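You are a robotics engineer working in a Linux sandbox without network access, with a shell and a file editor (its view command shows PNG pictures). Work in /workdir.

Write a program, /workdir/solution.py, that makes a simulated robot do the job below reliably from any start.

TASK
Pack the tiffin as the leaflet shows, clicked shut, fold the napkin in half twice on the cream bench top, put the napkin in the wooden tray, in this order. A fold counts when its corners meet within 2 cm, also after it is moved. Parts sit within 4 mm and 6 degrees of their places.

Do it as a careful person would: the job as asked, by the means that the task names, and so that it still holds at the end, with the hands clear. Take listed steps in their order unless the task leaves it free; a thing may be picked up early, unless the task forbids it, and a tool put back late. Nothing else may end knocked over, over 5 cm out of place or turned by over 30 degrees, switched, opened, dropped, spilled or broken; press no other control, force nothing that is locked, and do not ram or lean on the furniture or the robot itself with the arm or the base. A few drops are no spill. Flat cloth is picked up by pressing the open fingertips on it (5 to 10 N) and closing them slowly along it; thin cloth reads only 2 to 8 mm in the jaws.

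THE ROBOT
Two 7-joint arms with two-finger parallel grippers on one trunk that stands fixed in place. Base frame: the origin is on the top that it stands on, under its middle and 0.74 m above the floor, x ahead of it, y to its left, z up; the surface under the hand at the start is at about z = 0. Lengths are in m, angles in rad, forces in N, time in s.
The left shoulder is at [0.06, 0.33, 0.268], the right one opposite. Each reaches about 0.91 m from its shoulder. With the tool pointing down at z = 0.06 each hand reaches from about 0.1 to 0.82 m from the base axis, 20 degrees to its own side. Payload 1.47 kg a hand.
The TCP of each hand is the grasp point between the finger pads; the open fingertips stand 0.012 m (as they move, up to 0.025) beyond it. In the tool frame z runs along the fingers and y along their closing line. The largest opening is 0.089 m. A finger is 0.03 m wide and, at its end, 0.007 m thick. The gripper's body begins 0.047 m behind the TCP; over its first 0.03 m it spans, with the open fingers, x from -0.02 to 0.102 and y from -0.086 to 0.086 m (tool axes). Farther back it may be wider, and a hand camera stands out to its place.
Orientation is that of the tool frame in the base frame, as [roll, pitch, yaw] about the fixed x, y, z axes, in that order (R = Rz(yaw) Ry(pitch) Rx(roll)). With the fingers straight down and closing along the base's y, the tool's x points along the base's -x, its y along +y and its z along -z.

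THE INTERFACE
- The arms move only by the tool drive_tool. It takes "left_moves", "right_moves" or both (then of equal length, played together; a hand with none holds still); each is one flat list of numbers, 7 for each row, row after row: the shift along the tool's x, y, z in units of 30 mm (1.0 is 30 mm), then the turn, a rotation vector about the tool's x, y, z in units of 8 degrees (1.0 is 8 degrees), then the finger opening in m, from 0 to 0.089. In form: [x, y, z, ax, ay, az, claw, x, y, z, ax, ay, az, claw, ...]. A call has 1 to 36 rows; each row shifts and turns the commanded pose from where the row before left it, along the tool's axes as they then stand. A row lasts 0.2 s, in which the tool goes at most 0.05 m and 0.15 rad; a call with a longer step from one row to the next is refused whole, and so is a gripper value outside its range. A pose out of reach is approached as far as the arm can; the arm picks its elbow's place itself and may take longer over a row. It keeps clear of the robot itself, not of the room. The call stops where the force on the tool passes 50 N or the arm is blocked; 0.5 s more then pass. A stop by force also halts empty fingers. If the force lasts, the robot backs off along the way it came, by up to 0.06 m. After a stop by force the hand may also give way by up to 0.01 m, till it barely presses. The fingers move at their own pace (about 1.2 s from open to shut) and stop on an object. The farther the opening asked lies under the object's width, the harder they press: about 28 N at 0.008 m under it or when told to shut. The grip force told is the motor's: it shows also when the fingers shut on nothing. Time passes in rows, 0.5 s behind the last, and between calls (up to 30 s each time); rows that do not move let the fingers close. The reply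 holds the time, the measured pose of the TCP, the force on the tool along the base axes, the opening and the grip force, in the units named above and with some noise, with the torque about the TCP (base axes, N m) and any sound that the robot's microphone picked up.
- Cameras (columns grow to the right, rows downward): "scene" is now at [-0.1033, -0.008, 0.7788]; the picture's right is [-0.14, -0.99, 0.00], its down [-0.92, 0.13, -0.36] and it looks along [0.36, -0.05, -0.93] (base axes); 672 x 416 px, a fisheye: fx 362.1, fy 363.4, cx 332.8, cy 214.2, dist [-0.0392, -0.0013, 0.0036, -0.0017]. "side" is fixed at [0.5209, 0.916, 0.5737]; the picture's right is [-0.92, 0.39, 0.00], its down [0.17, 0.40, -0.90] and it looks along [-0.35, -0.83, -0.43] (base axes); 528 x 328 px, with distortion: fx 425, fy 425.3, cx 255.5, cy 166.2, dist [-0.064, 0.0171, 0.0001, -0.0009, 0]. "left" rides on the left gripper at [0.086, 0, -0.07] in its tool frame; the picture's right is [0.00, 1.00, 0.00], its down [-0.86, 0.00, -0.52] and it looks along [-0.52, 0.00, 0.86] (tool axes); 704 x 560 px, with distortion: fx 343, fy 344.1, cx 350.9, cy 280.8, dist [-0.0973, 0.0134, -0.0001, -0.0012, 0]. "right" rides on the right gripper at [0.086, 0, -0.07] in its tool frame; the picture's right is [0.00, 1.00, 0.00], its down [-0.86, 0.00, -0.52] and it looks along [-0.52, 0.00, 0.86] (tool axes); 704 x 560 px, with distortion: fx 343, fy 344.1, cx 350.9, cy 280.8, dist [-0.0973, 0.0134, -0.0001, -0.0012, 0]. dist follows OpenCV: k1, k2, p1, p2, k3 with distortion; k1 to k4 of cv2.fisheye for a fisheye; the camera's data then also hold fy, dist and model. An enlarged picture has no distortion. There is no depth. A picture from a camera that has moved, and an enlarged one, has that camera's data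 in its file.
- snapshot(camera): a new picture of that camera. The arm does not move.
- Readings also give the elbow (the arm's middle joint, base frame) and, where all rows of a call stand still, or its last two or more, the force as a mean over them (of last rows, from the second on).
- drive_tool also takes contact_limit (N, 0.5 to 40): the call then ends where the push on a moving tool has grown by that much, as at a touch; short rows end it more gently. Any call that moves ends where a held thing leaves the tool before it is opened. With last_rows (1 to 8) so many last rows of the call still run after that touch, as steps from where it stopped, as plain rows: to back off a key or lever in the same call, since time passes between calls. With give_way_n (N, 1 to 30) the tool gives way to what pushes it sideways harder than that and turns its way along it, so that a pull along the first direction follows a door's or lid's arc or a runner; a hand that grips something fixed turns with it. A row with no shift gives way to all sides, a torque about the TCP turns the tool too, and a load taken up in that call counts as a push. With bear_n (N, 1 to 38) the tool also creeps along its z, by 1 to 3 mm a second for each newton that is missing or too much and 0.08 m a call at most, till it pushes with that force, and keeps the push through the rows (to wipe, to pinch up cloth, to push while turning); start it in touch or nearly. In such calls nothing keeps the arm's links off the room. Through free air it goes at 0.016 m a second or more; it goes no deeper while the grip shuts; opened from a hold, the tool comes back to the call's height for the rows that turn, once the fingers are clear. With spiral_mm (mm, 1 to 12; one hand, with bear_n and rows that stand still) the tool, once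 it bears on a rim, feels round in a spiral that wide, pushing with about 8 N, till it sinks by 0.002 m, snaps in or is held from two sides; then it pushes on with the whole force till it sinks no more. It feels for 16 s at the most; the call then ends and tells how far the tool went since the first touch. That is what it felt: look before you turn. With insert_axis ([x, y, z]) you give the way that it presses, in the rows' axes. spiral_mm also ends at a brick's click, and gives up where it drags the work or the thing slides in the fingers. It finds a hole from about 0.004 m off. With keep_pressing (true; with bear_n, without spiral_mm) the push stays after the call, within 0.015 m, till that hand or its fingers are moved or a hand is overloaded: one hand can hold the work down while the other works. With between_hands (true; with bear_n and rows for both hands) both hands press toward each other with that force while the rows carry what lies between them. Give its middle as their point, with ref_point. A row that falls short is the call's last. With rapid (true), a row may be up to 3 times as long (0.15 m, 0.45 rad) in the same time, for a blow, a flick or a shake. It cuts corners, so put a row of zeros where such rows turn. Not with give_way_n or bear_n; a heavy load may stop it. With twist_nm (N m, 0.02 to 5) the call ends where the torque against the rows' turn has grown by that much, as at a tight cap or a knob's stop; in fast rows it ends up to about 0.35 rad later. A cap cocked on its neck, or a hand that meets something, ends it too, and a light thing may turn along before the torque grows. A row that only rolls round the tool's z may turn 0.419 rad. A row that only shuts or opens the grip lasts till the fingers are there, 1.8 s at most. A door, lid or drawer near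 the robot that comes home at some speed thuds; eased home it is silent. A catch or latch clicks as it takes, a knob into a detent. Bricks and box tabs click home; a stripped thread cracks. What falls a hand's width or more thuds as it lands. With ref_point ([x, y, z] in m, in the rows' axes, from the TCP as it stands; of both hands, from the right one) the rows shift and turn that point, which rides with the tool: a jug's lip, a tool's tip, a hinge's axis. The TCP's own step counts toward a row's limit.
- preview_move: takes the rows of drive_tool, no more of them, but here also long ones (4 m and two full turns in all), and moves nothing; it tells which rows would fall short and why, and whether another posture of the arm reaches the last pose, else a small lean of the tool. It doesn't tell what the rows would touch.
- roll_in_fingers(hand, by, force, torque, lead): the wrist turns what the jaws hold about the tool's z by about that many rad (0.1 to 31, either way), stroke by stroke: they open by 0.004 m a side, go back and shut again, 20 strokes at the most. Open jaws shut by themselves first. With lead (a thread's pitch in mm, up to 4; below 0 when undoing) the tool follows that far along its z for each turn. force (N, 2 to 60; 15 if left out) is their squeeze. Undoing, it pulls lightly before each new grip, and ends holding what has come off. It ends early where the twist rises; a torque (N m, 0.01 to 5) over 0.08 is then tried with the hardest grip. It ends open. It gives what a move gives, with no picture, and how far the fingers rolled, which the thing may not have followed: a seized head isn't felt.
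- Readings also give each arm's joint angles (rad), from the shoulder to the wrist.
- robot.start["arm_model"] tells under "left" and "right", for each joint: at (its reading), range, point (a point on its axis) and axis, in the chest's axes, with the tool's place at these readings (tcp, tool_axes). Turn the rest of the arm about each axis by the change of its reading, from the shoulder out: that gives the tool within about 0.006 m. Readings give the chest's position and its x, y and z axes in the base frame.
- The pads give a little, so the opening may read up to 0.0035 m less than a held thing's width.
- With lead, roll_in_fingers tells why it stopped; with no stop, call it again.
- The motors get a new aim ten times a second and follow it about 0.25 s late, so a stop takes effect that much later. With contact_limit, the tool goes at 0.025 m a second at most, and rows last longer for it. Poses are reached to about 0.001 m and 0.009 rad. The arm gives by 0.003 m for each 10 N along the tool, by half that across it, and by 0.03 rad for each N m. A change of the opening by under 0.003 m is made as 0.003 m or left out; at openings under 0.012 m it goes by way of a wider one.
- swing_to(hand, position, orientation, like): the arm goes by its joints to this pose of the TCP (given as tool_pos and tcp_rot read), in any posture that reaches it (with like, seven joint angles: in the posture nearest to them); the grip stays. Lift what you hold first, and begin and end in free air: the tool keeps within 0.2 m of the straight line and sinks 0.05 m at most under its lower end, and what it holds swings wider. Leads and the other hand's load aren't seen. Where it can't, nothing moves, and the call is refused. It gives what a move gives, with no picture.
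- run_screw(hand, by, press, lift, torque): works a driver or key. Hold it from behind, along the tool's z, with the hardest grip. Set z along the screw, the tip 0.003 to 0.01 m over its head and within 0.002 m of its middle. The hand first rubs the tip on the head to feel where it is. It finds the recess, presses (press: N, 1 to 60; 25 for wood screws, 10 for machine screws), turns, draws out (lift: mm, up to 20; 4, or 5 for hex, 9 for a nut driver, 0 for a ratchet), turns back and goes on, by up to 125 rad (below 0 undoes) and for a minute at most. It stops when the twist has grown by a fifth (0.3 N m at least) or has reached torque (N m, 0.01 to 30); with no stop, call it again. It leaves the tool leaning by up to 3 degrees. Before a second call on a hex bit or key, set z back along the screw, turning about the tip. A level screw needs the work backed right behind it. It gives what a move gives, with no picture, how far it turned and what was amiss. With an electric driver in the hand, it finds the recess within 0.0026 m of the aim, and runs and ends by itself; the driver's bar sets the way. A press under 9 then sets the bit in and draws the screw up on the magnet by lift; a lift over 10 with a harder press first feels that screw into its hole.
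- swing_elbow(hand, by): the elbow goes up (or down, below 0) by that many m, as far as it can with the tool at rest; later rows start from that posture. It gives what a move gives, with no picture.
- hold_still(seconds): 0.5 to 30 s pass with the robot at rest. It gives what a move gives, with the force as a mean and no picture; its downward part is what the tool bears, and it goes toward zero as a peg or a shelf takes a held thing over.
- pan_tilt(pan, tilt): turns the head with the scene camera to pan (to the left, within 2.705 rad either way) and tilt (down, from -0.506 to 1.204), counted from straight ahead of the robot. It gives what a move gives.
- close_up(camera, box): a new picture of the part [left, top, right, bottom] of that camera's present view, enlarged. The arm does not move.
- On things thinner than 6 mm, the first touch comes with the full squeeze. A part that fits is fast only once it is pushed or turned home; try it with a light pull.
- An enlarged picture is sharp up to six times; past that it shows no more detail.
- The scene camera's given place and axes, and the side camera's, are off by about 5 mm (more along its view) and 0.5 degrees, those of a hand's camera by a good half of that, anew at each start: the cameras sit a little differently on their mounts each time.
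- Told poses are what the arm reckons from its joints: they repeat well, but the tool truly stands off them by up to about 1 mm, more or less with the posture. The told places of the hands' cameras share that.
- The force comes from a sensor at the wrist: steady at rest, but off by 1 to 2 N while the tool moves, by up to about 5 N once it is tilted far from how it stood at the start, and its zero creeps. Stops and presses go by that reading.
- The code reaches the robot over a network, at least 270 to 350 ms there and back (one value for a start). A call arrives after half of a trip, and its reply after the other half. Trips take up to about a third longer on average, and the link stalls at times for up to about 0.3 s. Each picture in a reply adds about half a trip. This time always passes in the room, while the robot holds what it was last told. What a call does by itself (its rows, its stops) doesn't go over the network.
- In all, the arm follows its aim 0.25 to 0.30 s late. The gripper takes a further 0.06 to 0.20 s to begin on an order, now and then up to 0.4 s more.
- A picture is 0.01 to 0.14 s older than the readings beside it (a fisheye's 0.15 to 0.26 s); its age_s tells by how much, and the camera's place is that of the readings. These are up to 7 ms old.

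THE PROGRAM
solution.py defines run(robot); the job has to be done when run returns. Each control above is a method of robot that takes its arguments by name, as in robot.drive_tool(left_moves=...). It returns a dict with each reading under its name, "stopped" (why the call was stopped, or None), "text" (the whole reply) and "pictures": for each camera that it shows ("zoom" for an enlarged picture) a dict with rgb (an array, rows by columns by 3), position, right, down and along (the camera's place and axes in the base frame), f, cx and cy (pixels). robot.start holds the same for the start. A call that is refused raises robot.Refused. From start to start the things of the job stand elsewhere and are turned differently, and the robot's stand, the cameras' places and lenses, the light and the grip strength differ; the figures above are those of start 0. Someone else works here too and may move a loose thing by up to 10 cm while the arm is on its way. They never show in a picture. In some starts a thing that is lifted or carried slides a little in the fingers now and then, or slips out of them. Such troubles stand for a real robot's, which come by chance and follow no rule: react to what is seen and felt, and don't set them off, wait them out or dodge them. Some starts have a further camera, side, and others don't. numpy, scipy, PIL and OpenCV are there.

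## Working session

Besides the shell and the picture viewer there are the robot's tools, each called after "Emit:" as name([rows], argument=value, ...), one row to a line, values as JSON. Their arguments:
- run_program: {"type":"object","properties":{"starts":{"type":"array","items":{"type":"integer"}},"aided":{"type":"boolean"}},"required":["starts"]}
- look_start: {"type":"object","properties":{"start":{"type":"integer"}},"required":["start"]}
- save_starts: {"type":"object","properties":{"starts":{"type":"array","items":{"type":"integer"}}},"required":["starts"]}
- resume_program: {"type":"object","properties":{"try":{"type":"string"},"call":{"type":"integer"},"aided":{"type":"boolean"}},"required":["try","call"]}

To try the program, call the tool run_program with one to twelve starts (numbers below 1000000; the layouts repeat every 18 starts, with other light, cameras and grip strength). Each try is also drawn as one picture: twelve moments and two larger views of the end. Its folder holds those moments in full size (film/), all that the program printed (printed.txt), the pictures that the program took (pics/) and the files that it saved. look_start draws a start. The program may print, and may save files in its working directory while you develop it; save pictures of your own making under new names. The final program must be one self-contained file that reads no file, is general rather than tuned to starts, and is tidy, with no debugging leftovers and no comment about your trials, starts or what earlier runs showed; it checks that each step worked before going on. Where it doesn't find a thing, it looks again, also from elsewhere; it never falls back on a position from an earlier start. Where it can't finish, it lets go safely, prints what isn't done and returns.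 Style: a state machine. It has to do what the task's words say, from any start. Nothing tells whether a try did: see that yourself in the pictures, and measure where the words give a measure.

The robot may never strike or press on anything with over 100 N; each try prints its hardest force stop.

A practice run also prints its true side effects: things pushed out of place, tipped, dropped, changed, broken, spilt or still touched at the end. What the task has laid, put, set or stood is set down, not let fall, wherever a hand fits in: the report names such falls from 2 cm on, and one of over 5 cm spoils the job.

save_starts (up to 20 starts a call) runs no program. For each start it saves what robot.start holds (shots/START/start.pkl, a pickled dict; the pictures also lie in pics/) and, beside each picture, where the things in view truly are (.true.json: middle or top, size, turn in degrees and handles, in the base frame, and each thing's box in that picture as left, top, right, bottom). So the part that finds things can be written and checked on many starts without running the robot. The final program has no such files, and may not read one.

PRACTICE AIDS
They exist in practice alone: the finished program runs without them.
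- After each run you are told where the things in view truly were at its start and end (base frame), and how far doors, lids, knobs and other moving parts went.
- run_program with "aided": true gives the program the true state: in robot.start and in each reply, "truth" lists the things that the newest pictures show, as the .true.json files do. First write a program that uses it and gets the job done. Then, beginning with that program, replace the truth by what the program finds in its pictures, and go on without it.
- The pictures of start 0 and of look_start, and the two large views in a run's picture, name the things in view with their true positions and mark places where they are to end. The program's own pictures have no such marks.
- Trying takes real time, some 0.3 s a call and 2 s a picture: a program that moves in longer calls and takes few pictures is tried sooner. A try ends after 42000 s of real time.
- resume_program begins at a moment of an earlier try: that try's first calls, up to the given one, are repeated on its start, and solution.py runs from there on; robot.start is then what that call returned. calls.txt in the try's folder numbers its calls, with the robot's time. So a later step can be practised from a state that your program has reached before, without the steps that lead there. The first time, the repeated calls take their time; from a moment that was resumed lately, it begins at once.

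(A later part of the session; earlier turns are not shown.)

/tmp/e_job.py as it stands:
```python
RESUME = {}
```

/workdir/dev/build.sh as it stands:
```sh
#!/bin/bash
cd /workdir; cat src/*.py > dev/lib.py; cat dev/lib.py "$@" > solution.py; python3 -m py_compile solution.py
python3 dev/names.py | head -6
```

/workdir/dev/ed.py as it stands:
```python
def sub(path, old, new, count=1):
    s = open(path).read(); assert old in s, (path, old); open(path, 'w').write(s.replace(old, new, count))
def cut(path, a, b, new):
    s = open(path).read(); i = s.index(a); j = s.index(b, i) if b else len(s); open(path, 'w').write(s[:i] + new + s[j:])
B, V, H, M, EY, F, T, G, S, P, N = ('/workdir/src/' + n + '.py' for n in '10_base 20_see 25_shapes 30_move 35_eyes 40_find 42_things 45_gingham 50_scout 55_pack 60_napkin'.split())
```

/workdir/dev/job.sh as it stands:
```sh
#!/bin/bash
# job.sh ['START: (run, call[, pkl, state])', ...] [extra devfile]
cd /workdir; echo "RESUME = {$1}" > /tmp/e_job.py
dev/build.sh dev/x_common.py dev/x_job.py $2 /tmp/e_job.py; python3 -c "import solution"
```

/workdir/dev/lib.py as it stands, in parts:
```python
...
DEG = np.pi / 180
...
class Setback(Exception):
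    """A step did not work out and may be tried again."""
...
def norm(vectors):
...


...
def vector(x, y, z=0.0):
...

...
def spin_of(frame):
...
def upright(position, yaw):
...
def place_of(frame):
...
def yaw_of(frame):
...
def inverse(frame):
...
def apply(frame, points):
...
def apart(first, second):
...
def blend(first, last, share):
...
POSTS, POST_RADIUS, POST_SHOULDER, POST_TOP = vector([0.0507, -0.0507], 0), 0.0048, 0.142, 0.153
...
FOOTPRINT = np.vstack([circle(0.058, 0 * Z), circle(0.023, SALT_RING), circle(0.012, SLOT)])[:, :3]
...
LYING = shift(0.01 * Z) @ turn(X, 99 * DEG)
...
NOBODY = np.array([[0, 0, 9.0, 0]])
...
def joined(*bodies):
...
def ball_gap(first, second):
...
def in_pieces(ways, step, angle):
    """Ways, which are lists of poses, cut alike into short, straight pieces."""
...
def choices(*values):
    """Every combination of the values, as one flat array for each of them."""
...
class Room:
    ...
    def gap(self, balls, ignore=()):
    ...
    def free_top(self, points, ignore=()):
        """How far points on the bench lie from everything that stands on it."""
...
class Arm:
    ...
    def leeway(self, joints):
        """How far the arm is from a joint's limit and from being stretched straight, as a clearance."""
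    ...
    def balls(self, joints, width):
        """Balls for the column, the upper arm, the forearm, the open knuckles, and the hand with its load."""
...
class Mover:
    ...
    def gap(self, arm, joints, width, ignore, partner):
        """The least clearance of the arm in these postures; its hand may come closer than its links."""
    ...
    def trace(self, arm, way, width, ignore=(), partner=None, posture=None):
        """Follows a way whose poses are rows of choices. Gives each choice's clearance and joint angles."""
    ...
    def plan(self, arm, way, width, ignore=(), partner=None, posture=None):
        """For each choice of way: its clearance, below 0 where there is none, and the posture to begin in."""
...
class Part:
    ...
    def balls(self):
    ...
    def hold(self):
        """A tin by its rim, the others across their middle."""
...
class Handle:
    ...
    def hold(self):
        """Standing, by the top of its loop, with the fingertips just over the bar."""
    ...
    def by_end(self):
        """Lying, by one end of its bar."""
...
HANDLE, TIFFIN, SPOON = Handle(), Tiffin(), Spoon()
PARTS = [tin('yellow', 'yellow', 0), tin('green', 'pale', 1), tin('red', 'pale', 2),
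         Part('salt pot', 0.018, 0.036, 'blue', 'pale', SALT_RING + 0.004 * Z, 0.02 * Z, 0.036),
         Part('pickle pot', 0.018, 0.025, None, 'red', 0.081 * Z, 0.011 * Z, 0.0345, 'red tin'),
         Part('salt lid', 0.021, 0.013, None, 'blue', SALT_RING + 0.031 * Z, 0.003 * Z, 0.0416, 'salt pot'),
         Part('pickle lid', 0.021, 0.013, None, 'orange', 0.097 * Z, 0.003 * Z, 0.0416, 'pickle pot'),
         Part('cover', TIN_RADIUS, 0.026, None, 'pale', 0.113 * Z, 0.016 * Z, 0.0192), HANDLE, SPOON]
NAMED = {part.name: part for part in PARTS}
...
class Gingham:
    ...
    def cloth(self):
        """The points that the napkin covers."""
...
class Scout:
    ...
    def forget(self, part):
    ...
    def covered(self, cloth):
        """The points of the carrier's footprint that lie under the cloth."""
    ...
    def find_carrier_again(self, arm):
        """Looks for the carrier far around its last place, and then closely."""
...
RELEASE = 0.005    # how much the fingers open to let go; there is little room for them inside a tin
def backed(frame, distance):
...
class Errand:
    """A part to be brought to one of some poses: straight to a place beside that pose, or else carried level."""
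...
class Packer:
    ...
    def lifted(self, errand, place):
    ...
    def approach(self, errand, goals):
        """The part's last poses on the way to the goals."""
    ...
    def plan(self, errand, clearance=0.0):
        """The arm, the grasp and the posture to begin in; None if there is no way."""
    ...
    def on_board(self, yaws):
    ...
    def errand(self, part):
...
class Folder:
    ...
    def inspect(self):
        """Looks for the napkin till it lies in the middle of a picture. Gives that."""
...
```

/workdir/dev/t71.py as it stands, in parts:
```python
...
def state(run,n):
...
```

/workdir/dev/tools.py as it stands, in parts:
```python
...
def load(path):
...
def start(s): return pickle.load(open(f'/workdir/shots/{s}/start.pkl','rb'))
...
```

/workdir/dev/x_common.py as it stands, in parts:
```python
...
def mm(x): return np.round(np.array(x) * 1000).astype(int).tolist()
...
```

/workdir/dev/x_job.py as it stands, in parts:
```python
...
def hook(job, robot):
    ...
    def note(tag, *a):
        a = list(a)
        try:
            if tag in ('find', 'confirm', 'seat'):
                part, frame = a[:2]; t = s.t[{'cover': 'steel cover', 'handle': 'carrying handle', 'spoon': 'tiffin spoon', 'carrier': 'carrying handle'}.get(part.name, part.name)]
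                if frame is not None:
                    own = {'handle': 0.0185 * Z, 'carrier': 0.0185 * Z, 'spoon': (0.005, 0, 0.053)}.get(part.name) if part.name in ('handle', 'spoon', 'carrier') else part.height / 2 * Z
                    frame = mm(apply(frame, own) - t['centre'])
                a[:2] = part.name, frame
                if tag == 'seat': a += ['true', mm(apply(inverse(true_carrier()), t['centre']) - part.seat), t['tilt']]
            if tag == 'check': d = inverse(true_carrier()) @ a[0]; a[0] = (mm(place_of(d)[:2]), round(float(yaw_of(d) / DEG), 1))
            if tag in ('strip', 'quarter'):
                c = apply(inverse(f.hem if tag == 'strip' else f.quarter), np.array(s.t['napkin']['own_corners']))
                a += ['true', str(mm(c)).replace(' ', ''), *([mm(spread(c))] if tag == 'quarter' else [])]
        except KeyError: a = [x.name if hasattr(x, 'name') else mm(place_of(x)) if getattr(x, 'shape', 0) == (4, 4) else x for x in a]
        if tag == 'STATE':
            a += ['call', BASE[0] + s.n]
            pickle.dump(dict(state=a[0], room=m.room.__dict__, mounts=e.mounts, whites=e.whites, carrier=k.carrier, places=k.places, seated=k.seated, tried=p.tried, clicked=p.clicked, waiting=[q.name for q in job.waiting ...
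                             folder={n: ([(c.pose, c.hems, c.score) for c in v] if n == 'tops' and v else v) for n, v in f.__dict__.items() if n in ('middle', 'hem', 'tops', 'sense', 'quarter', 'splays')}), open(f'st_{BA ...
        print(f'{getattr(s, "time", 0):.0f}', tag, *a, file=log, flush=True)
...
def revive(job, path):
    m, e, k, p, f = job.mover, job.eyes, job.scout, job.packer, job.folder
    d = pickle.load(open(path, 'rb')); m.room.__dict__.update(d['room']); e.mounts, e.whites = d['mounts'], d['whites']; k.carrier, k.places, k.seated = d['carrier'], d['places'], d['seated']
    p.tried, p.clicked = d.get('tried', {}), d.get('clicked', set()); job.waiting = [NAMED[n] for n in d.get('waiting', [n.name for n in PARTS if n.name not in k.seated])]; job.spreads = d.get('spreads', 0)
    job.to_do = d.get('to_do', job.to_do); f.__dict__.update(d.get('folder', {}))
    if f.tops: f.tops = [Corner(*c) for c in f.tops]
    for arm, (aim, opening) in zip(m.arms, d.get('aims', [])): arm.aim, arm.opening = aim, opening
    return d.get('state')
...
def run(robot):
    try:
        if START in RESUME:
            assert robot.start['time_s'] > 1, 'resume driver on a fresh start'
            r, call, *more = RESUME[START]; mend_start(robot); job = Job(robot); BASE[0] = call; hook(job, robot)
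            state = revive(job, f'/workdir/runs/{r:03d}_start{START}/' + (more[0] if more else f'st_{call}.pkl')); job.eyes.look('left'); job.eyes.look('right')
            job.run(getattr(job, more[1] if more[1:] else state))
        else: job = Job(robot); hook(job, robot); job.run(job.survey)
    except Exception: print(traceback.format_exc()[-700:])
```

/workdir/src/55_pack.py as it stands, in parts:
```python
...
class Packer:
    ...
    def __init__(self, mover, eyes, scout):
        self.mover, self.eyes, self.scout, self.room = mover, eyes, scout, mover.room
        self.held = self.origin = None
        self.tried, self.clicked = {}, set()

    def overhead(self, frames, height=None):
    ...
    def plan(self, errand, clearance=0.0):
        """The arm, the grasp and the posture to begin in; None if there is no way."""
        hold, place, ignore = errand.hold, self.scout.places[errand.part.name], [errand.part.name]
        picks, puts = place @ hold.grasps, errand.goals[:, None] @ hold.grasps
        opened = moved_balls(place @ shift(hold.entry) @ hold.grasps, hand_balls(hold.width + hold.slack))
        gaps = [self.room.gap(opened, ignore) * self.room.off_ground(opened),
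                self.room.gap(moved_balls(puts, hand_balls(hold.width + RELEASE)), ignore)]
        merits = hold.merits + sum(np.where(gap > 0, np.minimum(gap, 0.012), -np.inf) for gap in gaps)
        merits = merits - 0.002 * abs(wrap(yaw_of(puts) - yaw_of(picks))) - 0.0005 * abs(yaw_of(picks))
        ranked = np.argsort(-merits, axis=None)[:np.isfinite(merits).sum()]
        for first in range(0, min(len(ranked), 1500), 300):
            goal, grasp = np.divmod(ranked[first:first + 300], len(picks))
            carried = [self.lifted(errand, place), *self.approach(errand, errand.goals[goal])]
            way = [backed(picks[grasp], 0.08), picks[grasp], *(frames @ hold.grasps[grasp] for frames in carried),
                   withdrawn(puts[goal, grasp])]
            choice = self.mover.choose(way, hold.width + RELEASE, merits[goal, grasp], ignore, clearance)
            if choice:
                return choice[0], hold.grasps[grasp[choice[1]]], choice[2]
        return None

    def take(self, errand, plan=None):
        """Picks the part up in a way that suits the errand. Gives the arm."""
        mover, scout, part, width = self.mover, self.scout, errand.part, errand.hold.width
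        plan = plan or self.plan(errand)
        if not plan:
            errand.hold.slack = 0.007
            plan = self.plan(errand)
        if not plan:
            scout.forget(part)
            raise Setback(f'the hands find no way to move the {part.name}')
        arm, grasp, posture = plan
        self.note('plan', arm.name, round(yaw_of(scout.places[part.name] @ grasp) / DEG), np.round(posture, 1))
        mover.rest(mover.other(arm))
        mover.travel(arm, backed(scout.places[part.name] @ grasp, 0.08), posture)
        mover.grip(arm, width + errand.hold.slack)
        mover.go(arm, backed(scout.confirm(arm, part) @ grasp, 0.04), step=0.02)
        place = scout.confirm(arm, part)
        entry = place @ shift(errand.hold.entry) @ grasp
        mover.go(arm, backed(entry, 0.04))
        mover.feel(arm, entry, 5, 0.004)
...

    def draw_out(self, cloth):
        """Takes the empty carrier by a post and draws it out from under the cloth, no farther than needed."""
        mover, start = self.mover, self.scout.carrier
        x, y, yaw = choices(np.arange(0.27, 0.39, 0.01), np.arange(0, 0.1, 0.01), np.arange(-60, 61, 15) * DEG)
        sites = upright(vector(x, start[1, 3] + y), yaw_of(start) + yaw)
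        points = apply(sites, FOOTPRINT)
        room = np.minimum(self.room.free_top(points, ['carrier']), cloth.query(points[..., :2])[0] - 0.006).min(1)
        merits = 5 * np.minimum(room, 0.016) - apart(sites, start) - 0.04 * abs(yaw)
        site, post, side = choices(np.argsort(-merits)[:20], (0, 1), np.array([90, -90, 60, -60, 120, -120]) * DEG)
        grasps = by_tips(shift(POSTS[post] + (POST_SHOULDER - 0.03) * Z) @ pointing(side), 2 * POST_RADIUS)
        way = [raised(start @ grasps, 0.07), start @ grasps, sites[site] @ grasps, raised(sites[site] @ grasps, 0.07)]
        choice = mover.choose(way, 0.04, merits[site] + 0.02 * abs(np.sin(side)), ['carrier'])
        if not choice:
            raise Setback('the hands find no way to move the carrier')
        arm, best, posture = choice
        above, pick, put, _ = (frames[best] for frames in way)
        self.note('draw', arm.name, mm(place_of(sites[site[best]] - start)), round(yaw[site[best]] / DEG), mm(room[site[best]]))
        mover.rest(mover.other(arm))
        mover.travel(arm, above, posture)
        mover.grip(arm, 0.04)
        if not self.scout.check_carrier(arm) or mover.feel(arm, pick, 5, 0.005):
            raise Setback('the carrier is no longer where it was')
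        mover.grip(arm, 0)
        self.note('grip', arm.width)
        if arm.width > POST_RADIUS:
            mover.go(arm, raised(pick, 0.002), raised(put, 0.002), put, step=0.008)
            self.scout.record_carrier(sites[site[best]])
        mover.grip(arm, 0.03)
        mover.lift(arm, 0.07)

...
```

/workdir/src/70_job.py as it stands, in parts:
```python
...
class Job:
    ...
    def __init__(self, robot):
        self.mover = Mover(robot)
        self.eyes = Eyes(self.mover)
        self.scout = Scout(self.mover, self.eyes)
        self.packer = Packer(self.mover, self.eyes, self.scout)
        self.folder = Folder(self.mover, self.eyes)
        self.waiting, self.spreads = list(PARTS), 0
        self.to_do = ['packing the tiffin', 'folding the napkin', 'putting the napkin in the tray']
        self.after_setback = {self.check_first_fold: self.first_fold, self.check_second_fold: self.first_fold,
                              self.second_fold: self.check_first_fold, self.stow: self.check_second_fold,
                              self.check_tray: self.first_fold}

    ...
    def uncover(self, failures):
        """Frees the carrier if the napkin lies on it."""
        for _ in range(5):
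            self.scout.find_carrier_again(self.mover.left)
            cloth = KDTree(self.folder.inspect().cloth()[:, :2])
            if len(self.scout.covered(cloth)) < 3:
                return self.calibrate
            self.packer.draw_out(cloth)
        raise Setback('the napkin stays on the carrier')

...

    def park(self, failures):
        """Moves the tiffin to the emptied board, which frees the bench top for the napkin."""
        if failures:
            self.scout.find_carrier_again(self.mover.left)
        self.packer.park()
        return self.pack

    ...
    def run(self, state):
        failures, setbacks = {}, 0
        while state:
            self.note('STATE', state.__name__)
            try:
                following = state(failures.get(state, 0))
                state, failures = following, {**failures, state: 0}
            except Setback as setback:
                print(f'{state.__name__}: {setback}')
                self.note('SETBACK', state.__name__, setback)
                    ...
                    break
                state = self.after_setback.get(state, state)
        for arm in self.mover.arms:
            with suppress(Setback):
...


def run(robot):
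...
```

```bash
cd /workdir && sed -n 256,262p runs/130_start90/calls.txt | cut -c1-330; echo; sed -n 177,190p runs/130_start107/calls.txt | cut -c1-250; cat dev/off.py; cat > dev/t80.py <<'EOF'
from t71 import *
d,m,e,k,p=state('130_start107',176)
part=NAMED['salt lid']; er=p.errand(part)
arm,grasp,posture=p.plan(er); print(posture, arm.limits.T)
place=k.places[part.name]
way=[backed(place@grasp,0.08),place@grasp,*(f@grasp for f in [p.lifted(er,place),*p.approach(er,er.goals)])]
g,tr=m.trace(arm,in_pieces([way],0.08,0.5)[0],er.hold.width+RELEASE,[part.name],NOBODY,posture)
print(np.round(g*1000,1)); print(tr[:,g.argmax()])
EOF
python3 dev/t80.py
```

```text
256 467.9 s drive_tool
257 468.2 s close_up
258 469.4 s drive_tool
259 472.1 s drive_tool
260 472.4 s snapshot
261 474.0 s drive_tool
262 475.8 s drive_tool

177 356.2 s swing_to
178 358.4 s swing_to
179 360.7 s swing_to
180 362.6 s drive_tool
181 362.9 s close_up
182 364.3 s drive_tool
183 364.6 s close_up
184 365.8 s drive_tool
185 368.6 s drive_tool
186 370.7 s drive_tool
187 372.1 s drive_tool
188 376.4 s drive_tool
189 379.7 s drive_tool
190 381.1 s drive_tool
import sys; sys.path.insert(0,'dev')
from lib import *
from tools import load
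import glob, json
np.set_printoptions(precision=3,suppress=True,linewidth=200)
mm=lambda x:np.round(np.array(x)*1000).astype(int).tolist()
own=pose([0.086,0,-0.07],np.array([[0,1,0],[-0.857,0,-0.515],[-0.515,0,0.857]]).T)
def view(path):
    c=load(path); cam=pose(c['position'],np.array([c[k] for k in ('right','down','along')]).T); tool=cam@inverse(own)
    v=View(c,tool,np.zeros(6),np.zeros((0,4)),np.zeros((0,4))); v.white=bench_colour(v); return v
def zooms(run): return sorted(glob.glob(f'runs/{run}/pics/*zoom.png'))
def heap(run):
    z=zooms(run); n=[int(p[-12:-9]) for p in z]
    return z[[i for i in range(8,len(n)) if n[i]-n[i-1]>=12][0]]
def aim_point(v):
    d=v.camera[:3,2]; c=v.picture; r=v.camera[:3,:3]@np.array([(v.rgb.shape[1]/2-c['cx'])/c['f'],(v.rgb.shape[0]/2-c['cy'])/c['f'],1]); return v.eye-r*v.eye[2]/r[2]
def top(v,g):
    return v.flattened(g.grid)[0].astype(np.uint8).copy()
def px(g,p): return tuple(int(x) for x in (np.array(p)[:2]-g.grid[0,0,:2])/0.0015)
[-0.859 -0.492 -0.043  2.845 -2.954 -0.687  2.108] [[-2.954 -1.925 -2.954  0.048 -2.954 -1.558 -2.954]
 [ 2.954  1.959  2.954  3.059  2.954  3.007  2.954]]
[-1000.  -1000.  -1000.  -1000.  -1000.  -1000.  -1000.  -1000.  -1000.  -1000.  -1000.  -1000.  -1000.  -1000.  -1000.      2.9 -1000.      3.  -1000.  -1000.  -1000.  -1000.  -1000.  -1000. ]
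[[-0.859 -0.492 -0.042  2.845 -2.954 -0.687  2.107]
 [-0.824 -0.346 -0.073  2.88  -2.912 -0.508  2.053]
 [-0.739 -0.173 -0.188  2.899 -2.801 -0.325  1.897]
 [-0.821 -0.385 -0.03   2.846 -2.922 -0.576  2.114]
 [-0.849 -0.531  0.017  2.76  -2.95  -0.804  2.182]
 [-0.876 -0.615  0.044  2.643 -2.954 -1.003  2.212]
 [-0.841 -0.633  0.081  2.653 -2.933 -1.011  2.209]
 [-0.805 -0.645  0.119  2.659 -2.907 -1.016  2.207]
 [-0.768 -0.652  0.16   2.661 -2.879 -1.021  2.205]
 [-0.732 -0.654  0.201  2.658 -2.852 -1.023  2.205]
 [-0.697 -0.651  0.244  2.651 -2.824 -1.023  2.204]
 [-0.664 -0.642  0.287  2.64  -2.798 -1.022  2.204]
 [-0.633 -0.627  0.331  2.625 -2.773 -1.018  2.204]
 [-0.619 -0.503  0.358  2.772 -2.723 -0.753  2.146]
 [-0.601 -0.261  0.348  2.864 -2.655 -0.429  2.04 ]]
```

```bash
cd /workdir && cat >> dev/t71.py <<'EOF'
EOF
cat > dev/t80.py <<'EOF'
from t71 import *
def terms(m,arm,j,width,ignore=(),partner=NOBODY):
    column, upper, fore, knuckles, hand = arm.balls(j, width); links, wide = joined(upper, fore), joined(knuckles, hand)
    return dict(hand=mm(m.room.gap(hand, ignore)), links=mm(m.room.gap(links) - 0.01), own=mm(ball_gap(wide, joined(column, upper)) - 0.02), fore=mm(ball_gap(fore, column) + 0.01), lee=mm(arm.leeway(j)))
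if __name__=='__main__':
  d,m,e,k,p=state('130_start107',176)
  part=NAMED['salt lid']; er=p.errand(part)
  arm,grasp,posture=p.plan(er); print(posture, np.arccos(-grasp[2,2])/DEG)
  place=k.places[part.name]
  way=[backed(place@grasp,0.08),place@grasp,*(f@grasp for f in [p.lifted(er,place),*p.approach(er,er.goals)])]
  g,tr=m.trace(arm,in_pieces([way],0.08,0.5)[0],er.hold.width+RELEASE,[part.name],NOBODY,posture)
  for n,v in terms(m,arm,tr[:,g.argmax()],er.hold.width+RELEASE,[part.name]).items(): print(n,v)
  # all goals alone
  puts=(er.goals[:1,None]@er.hold.grasps)[0]
  for a in m.arms:
    g,j=m.plan(a,[puts],er.hold.width+RELEASE,[part.name],NOBODY); print(a.name,[(round(yaw_of(x)/DEG),round(np.arcsin(x[2,0])/DEG),mm(y),round(q[4])) for x,y,q in zip(puts,g,j) if y>0])
  picks=place@er.hold.grasps
  for a in m.arms:
    g,j=m.plan(a,[picks],er.hold.width+RELEASE,[part.name],NOBODY); print(a.name,[(round(yaw_of(x)/DEG),round(np.arcsin(x[2,0])/DEG),mm(y),round(q[4])) for x,y,q in zip(picks,g,j) if y>0.004])
  d,m,e,k,p=state('130_start90',251)
  er=Errand(HANDLE, HANDLE.by_end(), p.on_board(np.array([90, 60, 120]) * DEG) @ LYING); place=k.places['handle']
  arm,grasp,posture=p.plan(er); print(posture, mm(place_of(place@grasp)), np.round((place@grasp)[:3,2],2))
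  g,tr=m.trace(arm,in_pieces([[backed(place@grasp,0.08),place@grasp]],0.02,0.5)[0],0.017,['handle'],NOBODY,posture); print(tr[:,0])
  for n,v in terms(m,arm,tr[:,0],0.028,['handle']).items(): print(n,v)
EOF
python3 dev/t80.py; ls runs/130_start90/pics | grep -n "^2[56]"
```

```text
[-0.859 -0.492 -0.043  2.845 -2.954 -0.687  2.108] 10.000000000000012
hand [75, 52, 44, 66, 101, 126, 115, 105, 96, 89, 83, 76, 70, 23, 6]
links [198, 161, 124, 178, 205, 204, 206, 209, 212, 215, 218, 220, 223, 177, 105]
own [27, 24, 20, 32, 36, 18, 12, 7, 4, 3, 4, 7, 11, 19, 14]
fore [114, 102, 89, 114, 139, 171, 168, 166, 164, 164, 165, 165, 166, 126, 101]
lee [3, 7, 18, 6, 3, 3, 5, 8, 10, 13, 16, 19, 21, 26, 22]
left [(-53, 10, 3, 3), (-23, 0, 1, 3), (-23, 10, 3, 3), (-8, 10, 3, 3), (7, 10, 3, 3), (37, 10, 3, 3), (112, -20, 5, -2), (127, -10, 3, 3), (127, -20, 5, -2), (142, -10, 3, 3), (142, -20, 5, -2), (157, -10, 3, 3), (172, -10, 3, 3), (-173, -10, 3, 3), (-158, -10, 6, 3), (-158, -20, 1, 2), (-143, -10, 6, 3), (-143, -20, 5, 2), (-128, -20, 5, 2)]
right [(-53, 10, 3, 0), (-23, 0, 1, 0), (-23, 10, 6, 0), (-8, 0, 4, 0), (-8, 10, 6, 0), (7, 0, 0, 0), (7, 10, 6, 0), (37, 10, 3, 0), (127, -10, 5, 0), (142, 0, 5, 0), (142, -10, 6, 0), (142, -20, 5, 0), (157, 0, 6, 0), (157, -10, 6, 0), (157, -20, 5, 0), (172, 0, 6, 0), (172, -10, 6, 0), (172, -20, 6, 0), (-173, 0, 6, 0), (-173, -10, 6, 0), (-173, -20, 6, 0), (-158, 0, 5, 0), (-158, -10, 6, 0), (-158, -20, 6, 0), (-143, -10, 6, 0), (-143, -20, 5, 0), (-128, -20, 5, 0)]
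left [(-180, -10, 15, -3), (-120, -10, 7, 3), (-105, -10, 20, 3), (-90, -10, 23, 3), (-90, 10, 8, -3), (-90, -20, 14, 2), (-75, -10, 19, 3), (-75, 10, 14, -3), (-75, -20, 12, 2), (-60, -10, 16, 3), (-60, 10, 20, -3), (-60, -20, 6, 3), (-45, -10, 8, 3), (-45, 10, 18, -3), (-30, -10, 11, 3), (-30, 10, 23, -3), (-15, -10, 4, 3), (-15, 10, 21, -3), (-15, -20, 8, 0), (0, 10, 18, -3), (0, -20, 12, 0), (15, 10, 13, -3), (15, -20, 15, 0), (30, -20, 15, 0), (45, 10, 9, 3), (45, -20, 15, 0), (60, 10, 17, 3), (60, -20, 13, 0), (75, 10, 20, 3), (75, -20, 10, 0), (90, -10, 8, -3), (90, 10, 23, 3), (90, -20, 9, 1), (105, -10, 14, -3), (105, 10, 19, 3), (105, -20, 18, -3), (120, -10, 20, -3), (120, 10, 20, 3), (120, -20, 18, -3), (135, -10, 18, -3), (135, 10, 16, 3), (135, -20, 16, -2), (150, -10, 23, -3), (150, 10, 11, 3), (150, -20, 15, -2), (165, -10, 21, -3), (165, 10, 4, 3), (165, -20, 7, -2)]
right [(-150, -20, 9, 0), (-135, -20, 19, 0), (-120, -20, 18, 0), (-105, -20, 21, -1), (-90, -20, 13, 0), (-75, -20, 12, 0), (-60, -20, 6, 0)]
[ 1.571 -0.445  0.119  2.888 -0.321  1.166 -0.16 ] [143, 189, 30] [ 0.38  0.38 -0.85]
[[ 1.571 -0.445  0.119  2.888 -0.321  1.166 -0.16 ]
 [ 1.553 -0.426  0.11   2.923 -0.348  1.11  -0.151]
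 [ 1.532 -0.4    0.1    2.956 -0.381  1.051 -0.139]
 [ 1.506 -0.366  0.091  2.985 -0.422  0.988 -0.123]
 [ 1.475 -0.324  0.082  3.01  -0.472  0.922 -0.101]
 [ 1.438 -0.273  0.072  3.029 -0.535  0.853 -0.071]]
hand [85, 71, 58, 44, 31, 17]
links [241, 225, 209, 193, 177, 162]
own [76, 69, 64, 56, 49, 43]
fore [95, 85, 75, 67, 59, 52]
lee [20, 17, 13, 10, 8, 6]
133:260_zoom.json
134:260_zoom.png
135:261_zoom.json
136:261_zoom.png
137:262_zoom.json
138:262_zoom.png
139:264_zoom.json
140:264_zoom.png
141:267_zoom.json
142:267_zoom.png
143:269_zoom.json
144:269_zoom.png
```

```bash
cd /workdir && ls runs/130_start90/pics | grep -v json | tail -75 | tr '\n' ' '; python3 - <<'EOF'
import pickle
s=pickle.load(open('/workdir/shots/0/start.pkl','rb')); print(s['arm_model']['left']['range'])
EOF
grep -h " plan " runs/12[67]_*/log.txt runs/130_*/log.txt | sed 's/.*\[//; s/\]//' | awk '{print $4}' | sort | uniq -c | tail -8
```

```text
201_zoom.png 202_zoom.png 221_zoom.png 222_zoom.png 226_zoom.png 228_zoom.png 236_zoom.png 237_zoom.png 240_zoom.png 241_zoom.png 260_zoom.png 261_zoom.png 262_zoom.png 264_zoom.png 267_zoom.png 269_zoom.png 276_zoom.png 277_zoom.png 286_zoom.png 287_zoom.png 291_zoom.png 293_zoom.png 297_left.png 304_zoom.png 306_zoom.png 309_left.png 317_zoom.png 319_zoom.png 322_left.png 329_zoom.png 331_zoom.png 334_left.png 344_zoom.png 346_zoom.png 352_zoom.png 361_left.png 363_left.png 365_left.png 368_zoom.png 370_zoom.png 378_zoom.png 385_left.png 387_left.png 389_left.png 393_zoom.png 395_zoom.png 402_zoom.png 403_zoom.png 416_zoom.png 417_zoom.png 420_zoom.png 422_zoom.png 428_zoom.png 437_zoom.png 439_zoom.png 445_zoom.png 446_zoom.png 459_zoom.png 460_zoom.png 463_zoom.png 471_zoom.png 478_zoom.png 479_zoom.png 496_zoom.png 503_zoom.png 504_zoom.png 520_zoom.png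 527_zoom.png 528_zoom.png 535_zoom.png 555_zoom.png 557_zoom.png 570_zoom.png 584_zoom.png 592_zoom.png [[-3.05433, 3.05433], [-2.02458, 2.05949], [-3.05433, 3.05433], [-0.05236, 3.15905], [-3.05433, 3.05433], [-1.65806, 3.10669], [-3.05433, 3.05433]]
     40 2.3
     46 2.4
     44 2.5
     46 2.6
     55 2.7
     64 2.8
     76 2.9
     14 3.
```

View /workdir/runs/130_start90/pics/297_left.png

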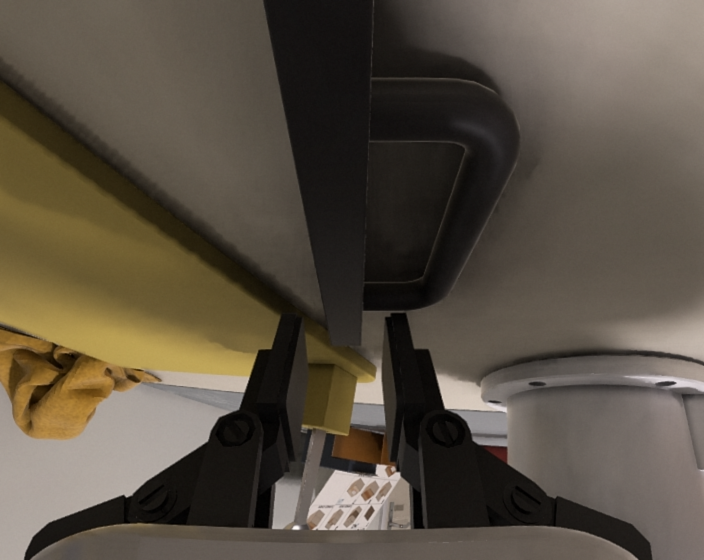

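```bash
cd /workdir && ls runs/130_start96/pics | grep -v json | tail -22 | tr '\n' ' '; f=$(ls runs/130_start96/pics/*left.png | tail -3); python3 dev/mont.py v/h96.png 3 500 $f
```

```text
332_zoom.png 333_zoom.png 337_zoom.png 339_zoom.png 351_left.png 353_left.png 355_left.png 357_left.png 359_left.png 361_left.png 363_left.png 365_left.png 367_left.png 370_left.png 372_left.png 374_left.png 376_left.png 378_left.png 380_left.png 382_left.png 384_left.png 386_left.png 
```

View /workdir/v/h96.png

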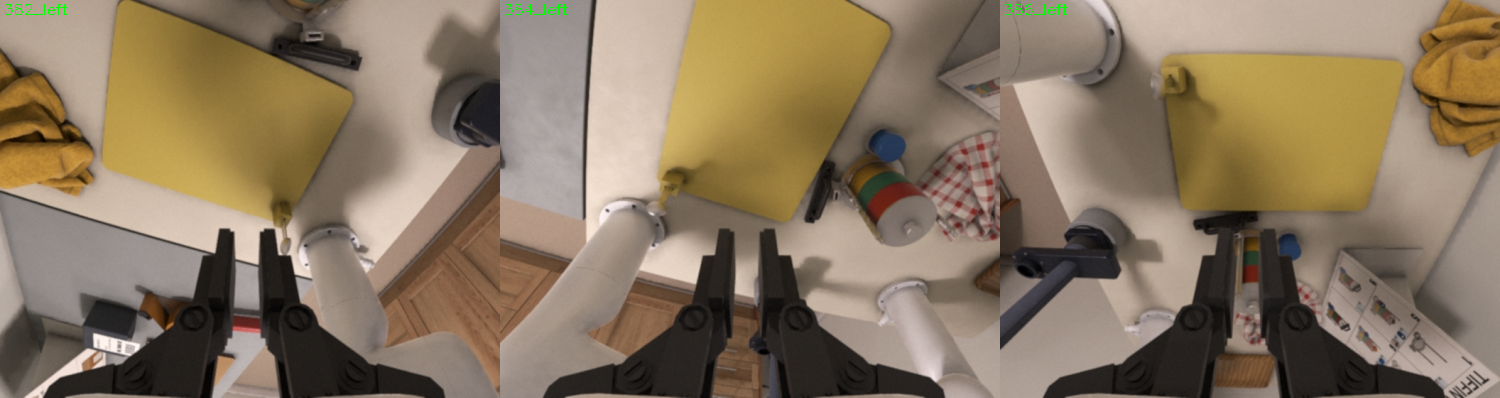

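```bash
cd /workdir && for r in runs/0[89]*_* runs/1[0-3]*_*; do [ -f $r/log.txt ] && awk -v r=$r '/ confirm /{c=$3" "$4} /SETBACK (pack|park) it slipped/{p=c; n=1; o=""; next} n>0{ if ($2=="find"||$2=="SETBACK"||$2=="PACKED") {o=o" | "$2" "$3" "$4" "$5" "$6" "$7; n++} if (n>4||$2=="PACKED") {print r, p, o; n=0}}' $r/log.txt; done | cut -c1-220; ls runs/0[89]*_*/log.txt runs/1[0-3]*_*/log.txt | xargs grep -l "PACKED yellow" | wc -l; grep -h "no longer where" runs/12[4-7]*/log.txt runs/130*/log.txt | cut -d' ' -f3- | sort | uniq -c; grep -n "class Setback" -B1 -A12 src/10_base.py
```

```text
runs/126_start63 handle [3,  | find handle [1, -1, -2] (0.77, | find handle [0, -1, -4] (0.82, | PACKED handle    
runs/126_start63 spoon [-1,  | SETBACK pack the carrier is not | SETBACK pack the carrier is not | SETBACK pack the carrier is not | SETBACK pack the carrier is not
runs/126_start66 salt pot  | find salt pot [-1, 0, 0] | PACKED salt pot   
runs/126_start66 handle [-1,  | find handle [-2, 1, -4] (0.67, | find handle [-4, 0, -1] (0.83, | find handle [-1, -1, -4] (0.82, | PACKED handle    
runs/126_start71 yellow tin  | find yellow tin [2, -2, 0] | PACKED yellow tin   
runs/127_start63 handle [3,  | find handle None (0.24, 0.49)  | find handle None (0.06, 0.7)  | find handle None (0.12, 0.68)  | find handle None (0.15, 0.4) 
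runs/127_start68 handle [3,  | find handle [3, 2, 0] (0.72, | find handle [1, 1, -4] (0.81, | PACKED handle    
runs/127_start72 yellow tin  | PACKED yellow tin   
runs/127_start72 green tin  | find green tin [1, -3, 0] | PACKED green tin   
runs/130_start94 pickle pot  | find pickle pot [-2, 0, -1] | PACKED pickle pot   
runs/130_start96 handle [-3,  | find handle [-1, -2, -6] (0.68, | SETBACK pack the hands find no | find handle [-1, 0, -5] (0.7, | SETBACK pack the hands find no
runs/130_start99 cover [1,  | find cover [1, 0, 0] (0.81, | PACKED cover    
41
      2 pack the green tin is no longer where it was
      1 pack the handle is no longer where it was
      7 pack the pickle lid is no longer where it was
      2 pack the red tin is no longer where it was
      4 pack the salt pot is no longer where it was
      1 pack the yellow tin is no longer where it was
     15 uncover the carrier is no longer where it was
21-
22:class Setback(Exception):
23-    """A step did not work out and may be tried again."""
24-
25-
26-class FellShort(Setback):
27-    """An arm did not get to where it was sent."""
28-
29-
30-class Slipped(Setback):
31-    """The held thing is no longer in the fingers."""
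32-
33-
34-# ---------------------------------------------------------------- geometry
```

```bash
cd /workdir && grep -B8 -A22 "SETBACK pack it slipped" runs/127_start63/log.txt | cut -c1-170; grep -B6 -A3 "SETBACK pack it slipped" runs/126_start63/log.txt | tail -10 | cut -c1-200
```

```text
589 grip 0.0795 [0.  0.9 1.7] [0.6 0.9 5.8]
591 carry False False
REFUSED swing_to was refused: it found no way there; nothing moved [205, 904, 364] [-1.27 -0.04 -0.18  2.   -2.18 -0.09 -1.34] from [86, 499, 68] [-1.61  0.01 -0.16  2.66
REFUSED swing_to was refused: it found no way there; nothing moved [138, 743, 154] [-1.44 -0.02 -0.17  2.33 -2.52 -0.38 -1.98] from [86, 499, 68] [-1.61  0.01 -0.16  2.66
REFUSED swing_to was refused: it found no way there; nothing moved [205, 904, 364] [-1.27 -0.04 -0.18  2.   -2.18 -0.09 -1.34] from [138, 744, 154] [-1.48 -0.02 -0.13  2.
REFUSED swing_to was refused: it found no way there; nothing moved [237, 869, 825] [-0.94 -0.1  -0.2   1.34 -1.5   0.5  -0.05] from [208, 903, 366] [-1.33 -0.04 -0.12  1.
REFUSED swing_to was refused: it found no way there; nothing moved [251, 934, 621] [-1.13 -0.07 -0.16  1.66 -1.86  0.21 -0.67] from [208, 903, 366] [-1.33 -0.04 -0.12  1.
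STOPPED 324 swing_to stopped (left hand): the held thing left the tool; the commanded pose is now the measured one [([249, 933, 619], [1.0, 0.0, 0.0]), ([420, -335, 560],
604 SETBACK pack it slipped out of the fingers
611 STATE pack call 328
621 refit board [0, 0, 0] 0.92
621 find handle None (0.24, 0.49)
624 find handle None (0.06, 0.7)
629 find handle None (0.12, 0.68)
633 find handle None (0.15, 0.4)
637 find handle None (0.3, 0.63)
643 find handle [1338, -516, 737] (0.5, 0.97)
643 SETBACK pack the hands find no way to move the handle
643 STATE pack call 344
643 SETBACK pack the hands find no way to move the handle
643 STATE pack call 344
643 SETBACK pack the hands find no way to move the handle
643 STATE pack call 344
643 SETBACK pack the hands find no way to move the handle
643 STATE pack call 344
643 SETBACK pack the hands find no way to move the handle
643 STATE pack call 344
643 SETBACK pack the hands find no way to move the handle
729 STATE pack call 399
729 plan left -89 [-1.8  0.8  0.6  1.6  0.   1.9 -2.7]
732 confirm spoon [-1, 0, 0] (0.67, 1.0)
734 confirm spoon [-1, -1, 0] (0.66, 1.0)
741 grip 0.0025 [ 2.2 -0.6 -0.2] [6.1 0.1 0.5]
743 carry False True
745 SETBACK pack it slipped out of the fingers
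751 STATE pack call 413
754 carrier 0.24
754 SETBACK pack the carrier is not to be seen
```

```bash
cd /workdir && cat > /tmp/e3.py <<'EOF'
from ed import *
J='src/70_job.py'
sub(B, '''class Slipped(Setback):''', '''class Cramped(Setback):
    """There is no room to do it where the things stand."""


class Slipped(Setback):''')
sub(P, "        self.tried, self.clicked = {}, set()\n", "        self.tried, self.clicked, self.picks = {}, set(), []\n")
sub(P, """        \"\"\"The arm, the grasp and the posture to begin in; None if there is no way.\"\"\"
""", """        \"\"\"The arm, the grasp and the posture to begin in, rather not as before; None if there is no way.\"\"\"
""")
sub(P, """        ranked = np.argsort(-merits, axis=None)[:np.isfinite(merits).sum()]
""", """        for pick in self.picks:
            merits -= 0.02 * np.exp(-apart(pick, picks) / 0.03 - norm(spin_of(inverse(pick) @ picks)))
        ranked = np.argsort(-merits, axis=None)[:np.isfinite(merits).sum()]
""")
sub(P, """            scout.forget(part)
            raise Setback(f'the hands find no way to move the {part.name}')
        arm, grasp, posture = plan
""", """            raise Cramped(f'the hands find no way to move the {part.name}')
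        arm, grasp, posture = plan
        self.picks.append(scout.places[part.name] @ grasp)
""")
cut(P, "    def draw_out(self, cloth):", "        site, post, side = choices(", '''    def move_carrier(self, cloth, away_from=BEHIND):
        """Slides the carrier by a post till it is clear of the cloth, the left shoulder and this point."""
        mover, start = self.mover, self.scout.carrier
        x, y, yaw = choices(np.arange(0.24, 0.42, 0.01), np.arange(-0.1, 0.1, 0.01), np.arange(-90, 91, 15) * DEG)
        sites = upright(vector(x, start[1, 3] + y), yaw_of(start) + yaw)
        points = apply(sites, FOOTPRINT)
        room = np.minimum(self.room.free_top(points, ['carrier']), cloth.query(points[..., :2])[0] - 0.006).min(1)
        merits = 5 * np.minimum(room, 0.016) + 20 * np.minimum(room, 0.004) - apart(sites, start) - 0.04 * abs(yaw)
        for point, enough in ((mover.left.shoulder, 0.21), (away_from, 0.11)):
            merits += 2 * np.minimum(norm((points - point)[..., :2]).min(1), enough)
''')
sub(P, "(POST_SHOULDER - 0.03) * Z", "(POST_SHOULDER - 0.016) * Z")
sub(P, "def move_carrier(self, cloth, away_from=BEHIND):", "def move_carrier(self, cloth, *others):")
sub(P, "the left shoulder and this point.", "the left shoulder and the other points.")
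sub(P, "((mover.left.shoulder, 0.21), (away_from, 0.11)):", "(mover.left.shoulder, 0.21), *product(others, [0.11]):")
sub(J, "        self.waiting, self.spreads = list(PARTS), 0\n", "        self.waiting, self.cloth, self.spreads = list(PARTS), None, 0\n")
sub(J, """            cloth = KDTree(self.folder.inspect().cloth()[:, :2])
            if len(self.scout.covered(cloth)) < 3:
                return self.calibrate
            self.packer.draw_out(cloth)
""", """            self.cloth = KDTree(self.folder.inspect().cloth()[:, :2])
            if len(self.scout.covered(self.cloth)) < 3:
                return self.calibrate
            self.packer.move_carrier(self.cloth)
""")
sub(J, """    def park(self, failures):""", """    def make_room(self, failures):
        \"\"\"Moves the carrier, since the hands have found no way to bring the next part to it.\"\"\"
        part = self.waiting[0]
        if part is SPOON:
            return self.park
        try:
            self.packer.move_carrier(self.cloth, place_of(self.scout.places[part.name]))
        finally:
            self.scout.forget(part)
        self.scout.find_carrier_again(self.mover.left)
        return self.pack

    def park(self, failures):""")
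sub(J, "self.check_tray: self.first_fold}", "self.check_tray: self.first_fold, self.make_room: self.pack}")
sub(J, "                state = self.after_setback.get(state, state)\n", "                state = self.make_room if isinstance(setback, Cramped) else self.after_setback.get(state, state)\n")
sub('dev/x_job.py', "spreads=job.spreads,", "spreads=job.spreads, cloth=job.cloth,")
sub('dev/x_job.py', "job.spreads = d.get('spreads', 0)", "job.spreads = d.get('spreads', 0); job.cloth = d.get('cloth')")
sub('dev/x_job.py', "            job.run(getattr(job, more[1]", "            if job.cloth is None and job.waiting: job.cloth = KDTree(job.folder.inspect().cloth()[:, :2])\n            job.run(getattr(job, more[1]")
EOF
PYTHONPATH=dev python3 /tmp/e3.py; dev/job.sh; grep -n "def move_carrier" -A34 src/55_pack.py; grep -h " draw " runs/130*/log.txt
```

```text
366:    def move_carrier(self, cloth, *others):
367-        """Slides the carrier by a post till it is clear of the cloth, the left shoulder and the other points."""
368-        mover, start = self.mover, self.scout.carrier
369-        x, y, yaw = choices(np.arange(0.24, 0.42, 0.01), np.arange(-0.1, 0.1, 0.01), np.arange(-90, 91, 15) * DEG)
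370-        sites = upright(vector(x, start[1, 3] + y), yaw_of(start) + yaw)
371-        points = apply(sites, FOOTPRINT)
372-        room = np.minimum(self.room.free_top(points, ['carrier']), cloth.query(points[..., :2])[0] - 0.006).min(1)
373-        merits = 5 * np.minimum(room, 0.016) + 20 * np.minimum(room, 0.004) - apart(sites, start) - 0.04 * abs(yaw)
374-        for point, enough in (mover.left.shoulder, 0.21), *product(others, [0.11]):
375-            merits += 2 * np.minimum(norm((points - point)[..., :2]).min(1), enough)
376-        site, post, side = choices(np.argsort(-merits)[:20], (0, 1), np.array([90, -90, 60, -60, 120, -120]) * DEG)
377-        grasps = by_tips(shift(POSTS[post] + (POST_SHOULDER - 0.016) * Z) @ pointing(side), 2 * POST_RADIUS)
378-        way = [raised(start @ grasps, 0.07), start @ grasps, sites[site] @ grasps, raised(sites[site] @ grasps, 0.07)]
379-        choice = mover.choose(way, 0.04, merits[site] + 0.02 * abs(np.sin(side)), ['carrier'])
380-        if not choice:
381-            raise Setback('the hands find no way to move the carrier')
382-        arm, best, posture = choice
383-        above, pick, put, _ = (frames[best] for frames in way)
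384-        self.note('draw', arm.name, mm(place_of(sites[site[best]] - start)), round(yaw[site[best]] / DEG), mm(room[site[best]]))
385-        mover.rest(mover.other(arm))
386-        mover.travel(arm, above, posture)
387-        mover.grip(arm, 0.04)
388-        if not self.scout.check_carrier(arm) or mover.feel(arm, pick, 5, 0.005):
389-            raise Setback('the carrier is no longer where it was')
390-        mover.grip(arm, 0)
391-        self.note('grip', arm.width)
392-        if arm.width > POST_RADIUS:
393-            mover.go(arm, raised(pick, 0.002), raised(put, 0.002), put, step=0.008)
394-            self.scout.record_carrier(sites[site[best]])
395-        mover.grip(arm, 0.03)
396-        mover.lift(arm, 0.07)
397-
398-    def park(self):
399-        """Carries the tiffin to the board, turned so that a hand can put the spoon in."""
400-        scout, start, seat = self.scout, self.scout.carrier, self.scout.seated['handle']
46 draw left [-13, 10, 0] -15 19
46 draw left [2, 10, 0] 45 19
74 draw left [6, 10, 0] 45 17
43 draw left [-3, 50, 0] 0 19
44 draw left [-32, 30, 0] 0 16
44 draw left [-11, 40, 0] 0 15
46 draw left [-2, 20, 0] 15 18
44 draw left [-25, 30, 0] 0 20
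50 draw left [-8, 40, 0] 0 15
44 draw left [3, 50, 0] -30 17
44 draw left [-23, 20, 0] -15 18
```

```bash
cd /workdir && cat > /tmp/e4.py <<'EOF'
from ed import *
cut(P, "        x, y, yaw = choices(np.arange(0.24, 0.42", "        for point, enough in", '''        x, y, yaw = choices(np.arange(0.22, 0.4, 0.01), np.arange(-0.1, 0.1, 0.01), np.arange(-90, 91, 15) * DEG)
        sites = upright(vector(x, start[1, 3] + y), yaw_of(start) + yaw)
        points, passed = apply(sites, FOOTPRINT), apply(blend(start, sites, 0.5), FOOTPRINT)
        room = np.min([self.room.free_top(points, ['carrier']), self.room.free_top(passed, ['carrier']) + 0.006,
                       cloth.query(points[..., :2])[0] - 0.006], axis=(0, 2))
        merits = 5 * np.minimum(room, 0.016) + 20 * np.minimum(room, 0.008) - apart(sites, start) - 0.04 * abs(yaw)
''')
EOF
PYTHONPATH=dev python3 /tmp/e4.py; grep -n "STATE pack" runs/130_start95/log.txt | sed -n 4,5p; dev/job.sh "96: (130, 305), 95: (130, 130), 107: (130, 176)"
```

```text
69:267 STATE pack call 127
71:280 STATE pack call 131
```

Emit:
resume_program(try="130_start96", call=305, aided=true)

```text
start 96: the program ran to its end; ended at 1204 s after 232 calls; force stops 0; side effects: none; picture: runs/131_start96/film.png
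truly, at the start (base frame, m): tiffin carrier middle [0.325, -0.078, 0.077], turned 115.0 degrees; yellow tin middle [0.459, 0.233, 0.029], turned -90.0 degrees; green tin middle [0.458, 0.113, 0.029], turned -90.0 degrees; red tin middle [0.342, 0.266, 0.029], turned 176.0 degrees; pickle pot middle [0.252, 0.271, 0.022], turned -90.0 degrees; steel cover middle [0.341, 0.114, 0.022], turned -90.0 degrees; tiffin spoon middle [0.201, 0.27, 0.066], turned -90.0 degrees; salt pot middle [0.224, 0.213, 0.027], turned 171.0 degrees; pickle lid middle [0.252, 0.144, 0.016], turned 90.0 degrees; carrying handle middle [0.146, 0.168, 0.007], turned 102.0 degrees; salt lid middle [0.251, 0.076, 0.016], turned 90.0 degrees; napkin middle [0.355, -0.281, 0.014], its own corners [[0.338, -0.331, 0.001], [0.257, -0.277, 0.03], [0.315, -0.147, 0.022], [0.478, -0.305, 0.001]], 39% lying open; cream bench top top [0.332, -0.175, 0.0], turned 90.0 degrees; napkin tray top [0.26, -0.611, 0.005], turned -93.0 degrees; leaflet middle [0.577, -0.263, 0.133], turned -92.0 degrees; yellow chopping board middle [0.344, 0.174, 0.023], turned -90.0 degrees
truly, at the end (base frame, m): tiffin carrier middle [0.402, 0.234, 0.086], turned -179.0 degrees; yellow tin middle [0.414, 0.213, 0.034], turned -30.0 degrees; green tin middle [0.414, 0.215, 0.07], turned -27.0 degrees; red tin middle [0.414, 0.214, 0.106], turned -127.0 degrees; pickle pot middle [0.414, 0.213, 0.102], turned -29.0 degrees; steel cover middle [0.414, 0.213, 0.135], turned -29.0 degrees; tiffin spoon middle [0.344, 0.211, 0.066], turned -89.0 degrees; salt pot middle [0.413, 0.292, 0.031], turned -99.0 degrees; pickle lid middle [0.414, 0.213, 0.112], turned 151.0 degrees; carrying handle middle [0.413, 0.213, 0.173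], turned -180.0 degrees; salt lid middle [0.413, 0.292, 0.046], turned 151.0 degrees; napkin middle [0.261, -0.614, 0.008], its own corners [[0.195, -0.535, 0.016], [0.191, -0.544, 0.006], [0.191, -0.538, 0.006], [0.193, -0.533, 0.01]], 25% lying open; cream bench top top [0.332, -0.175, 0.0], turned 90.0 degrees; napkin tray top [0.26, -0.611, 0.005], turned -93.0 degrees
pack: the hands find no way to move the handle
Done.
```

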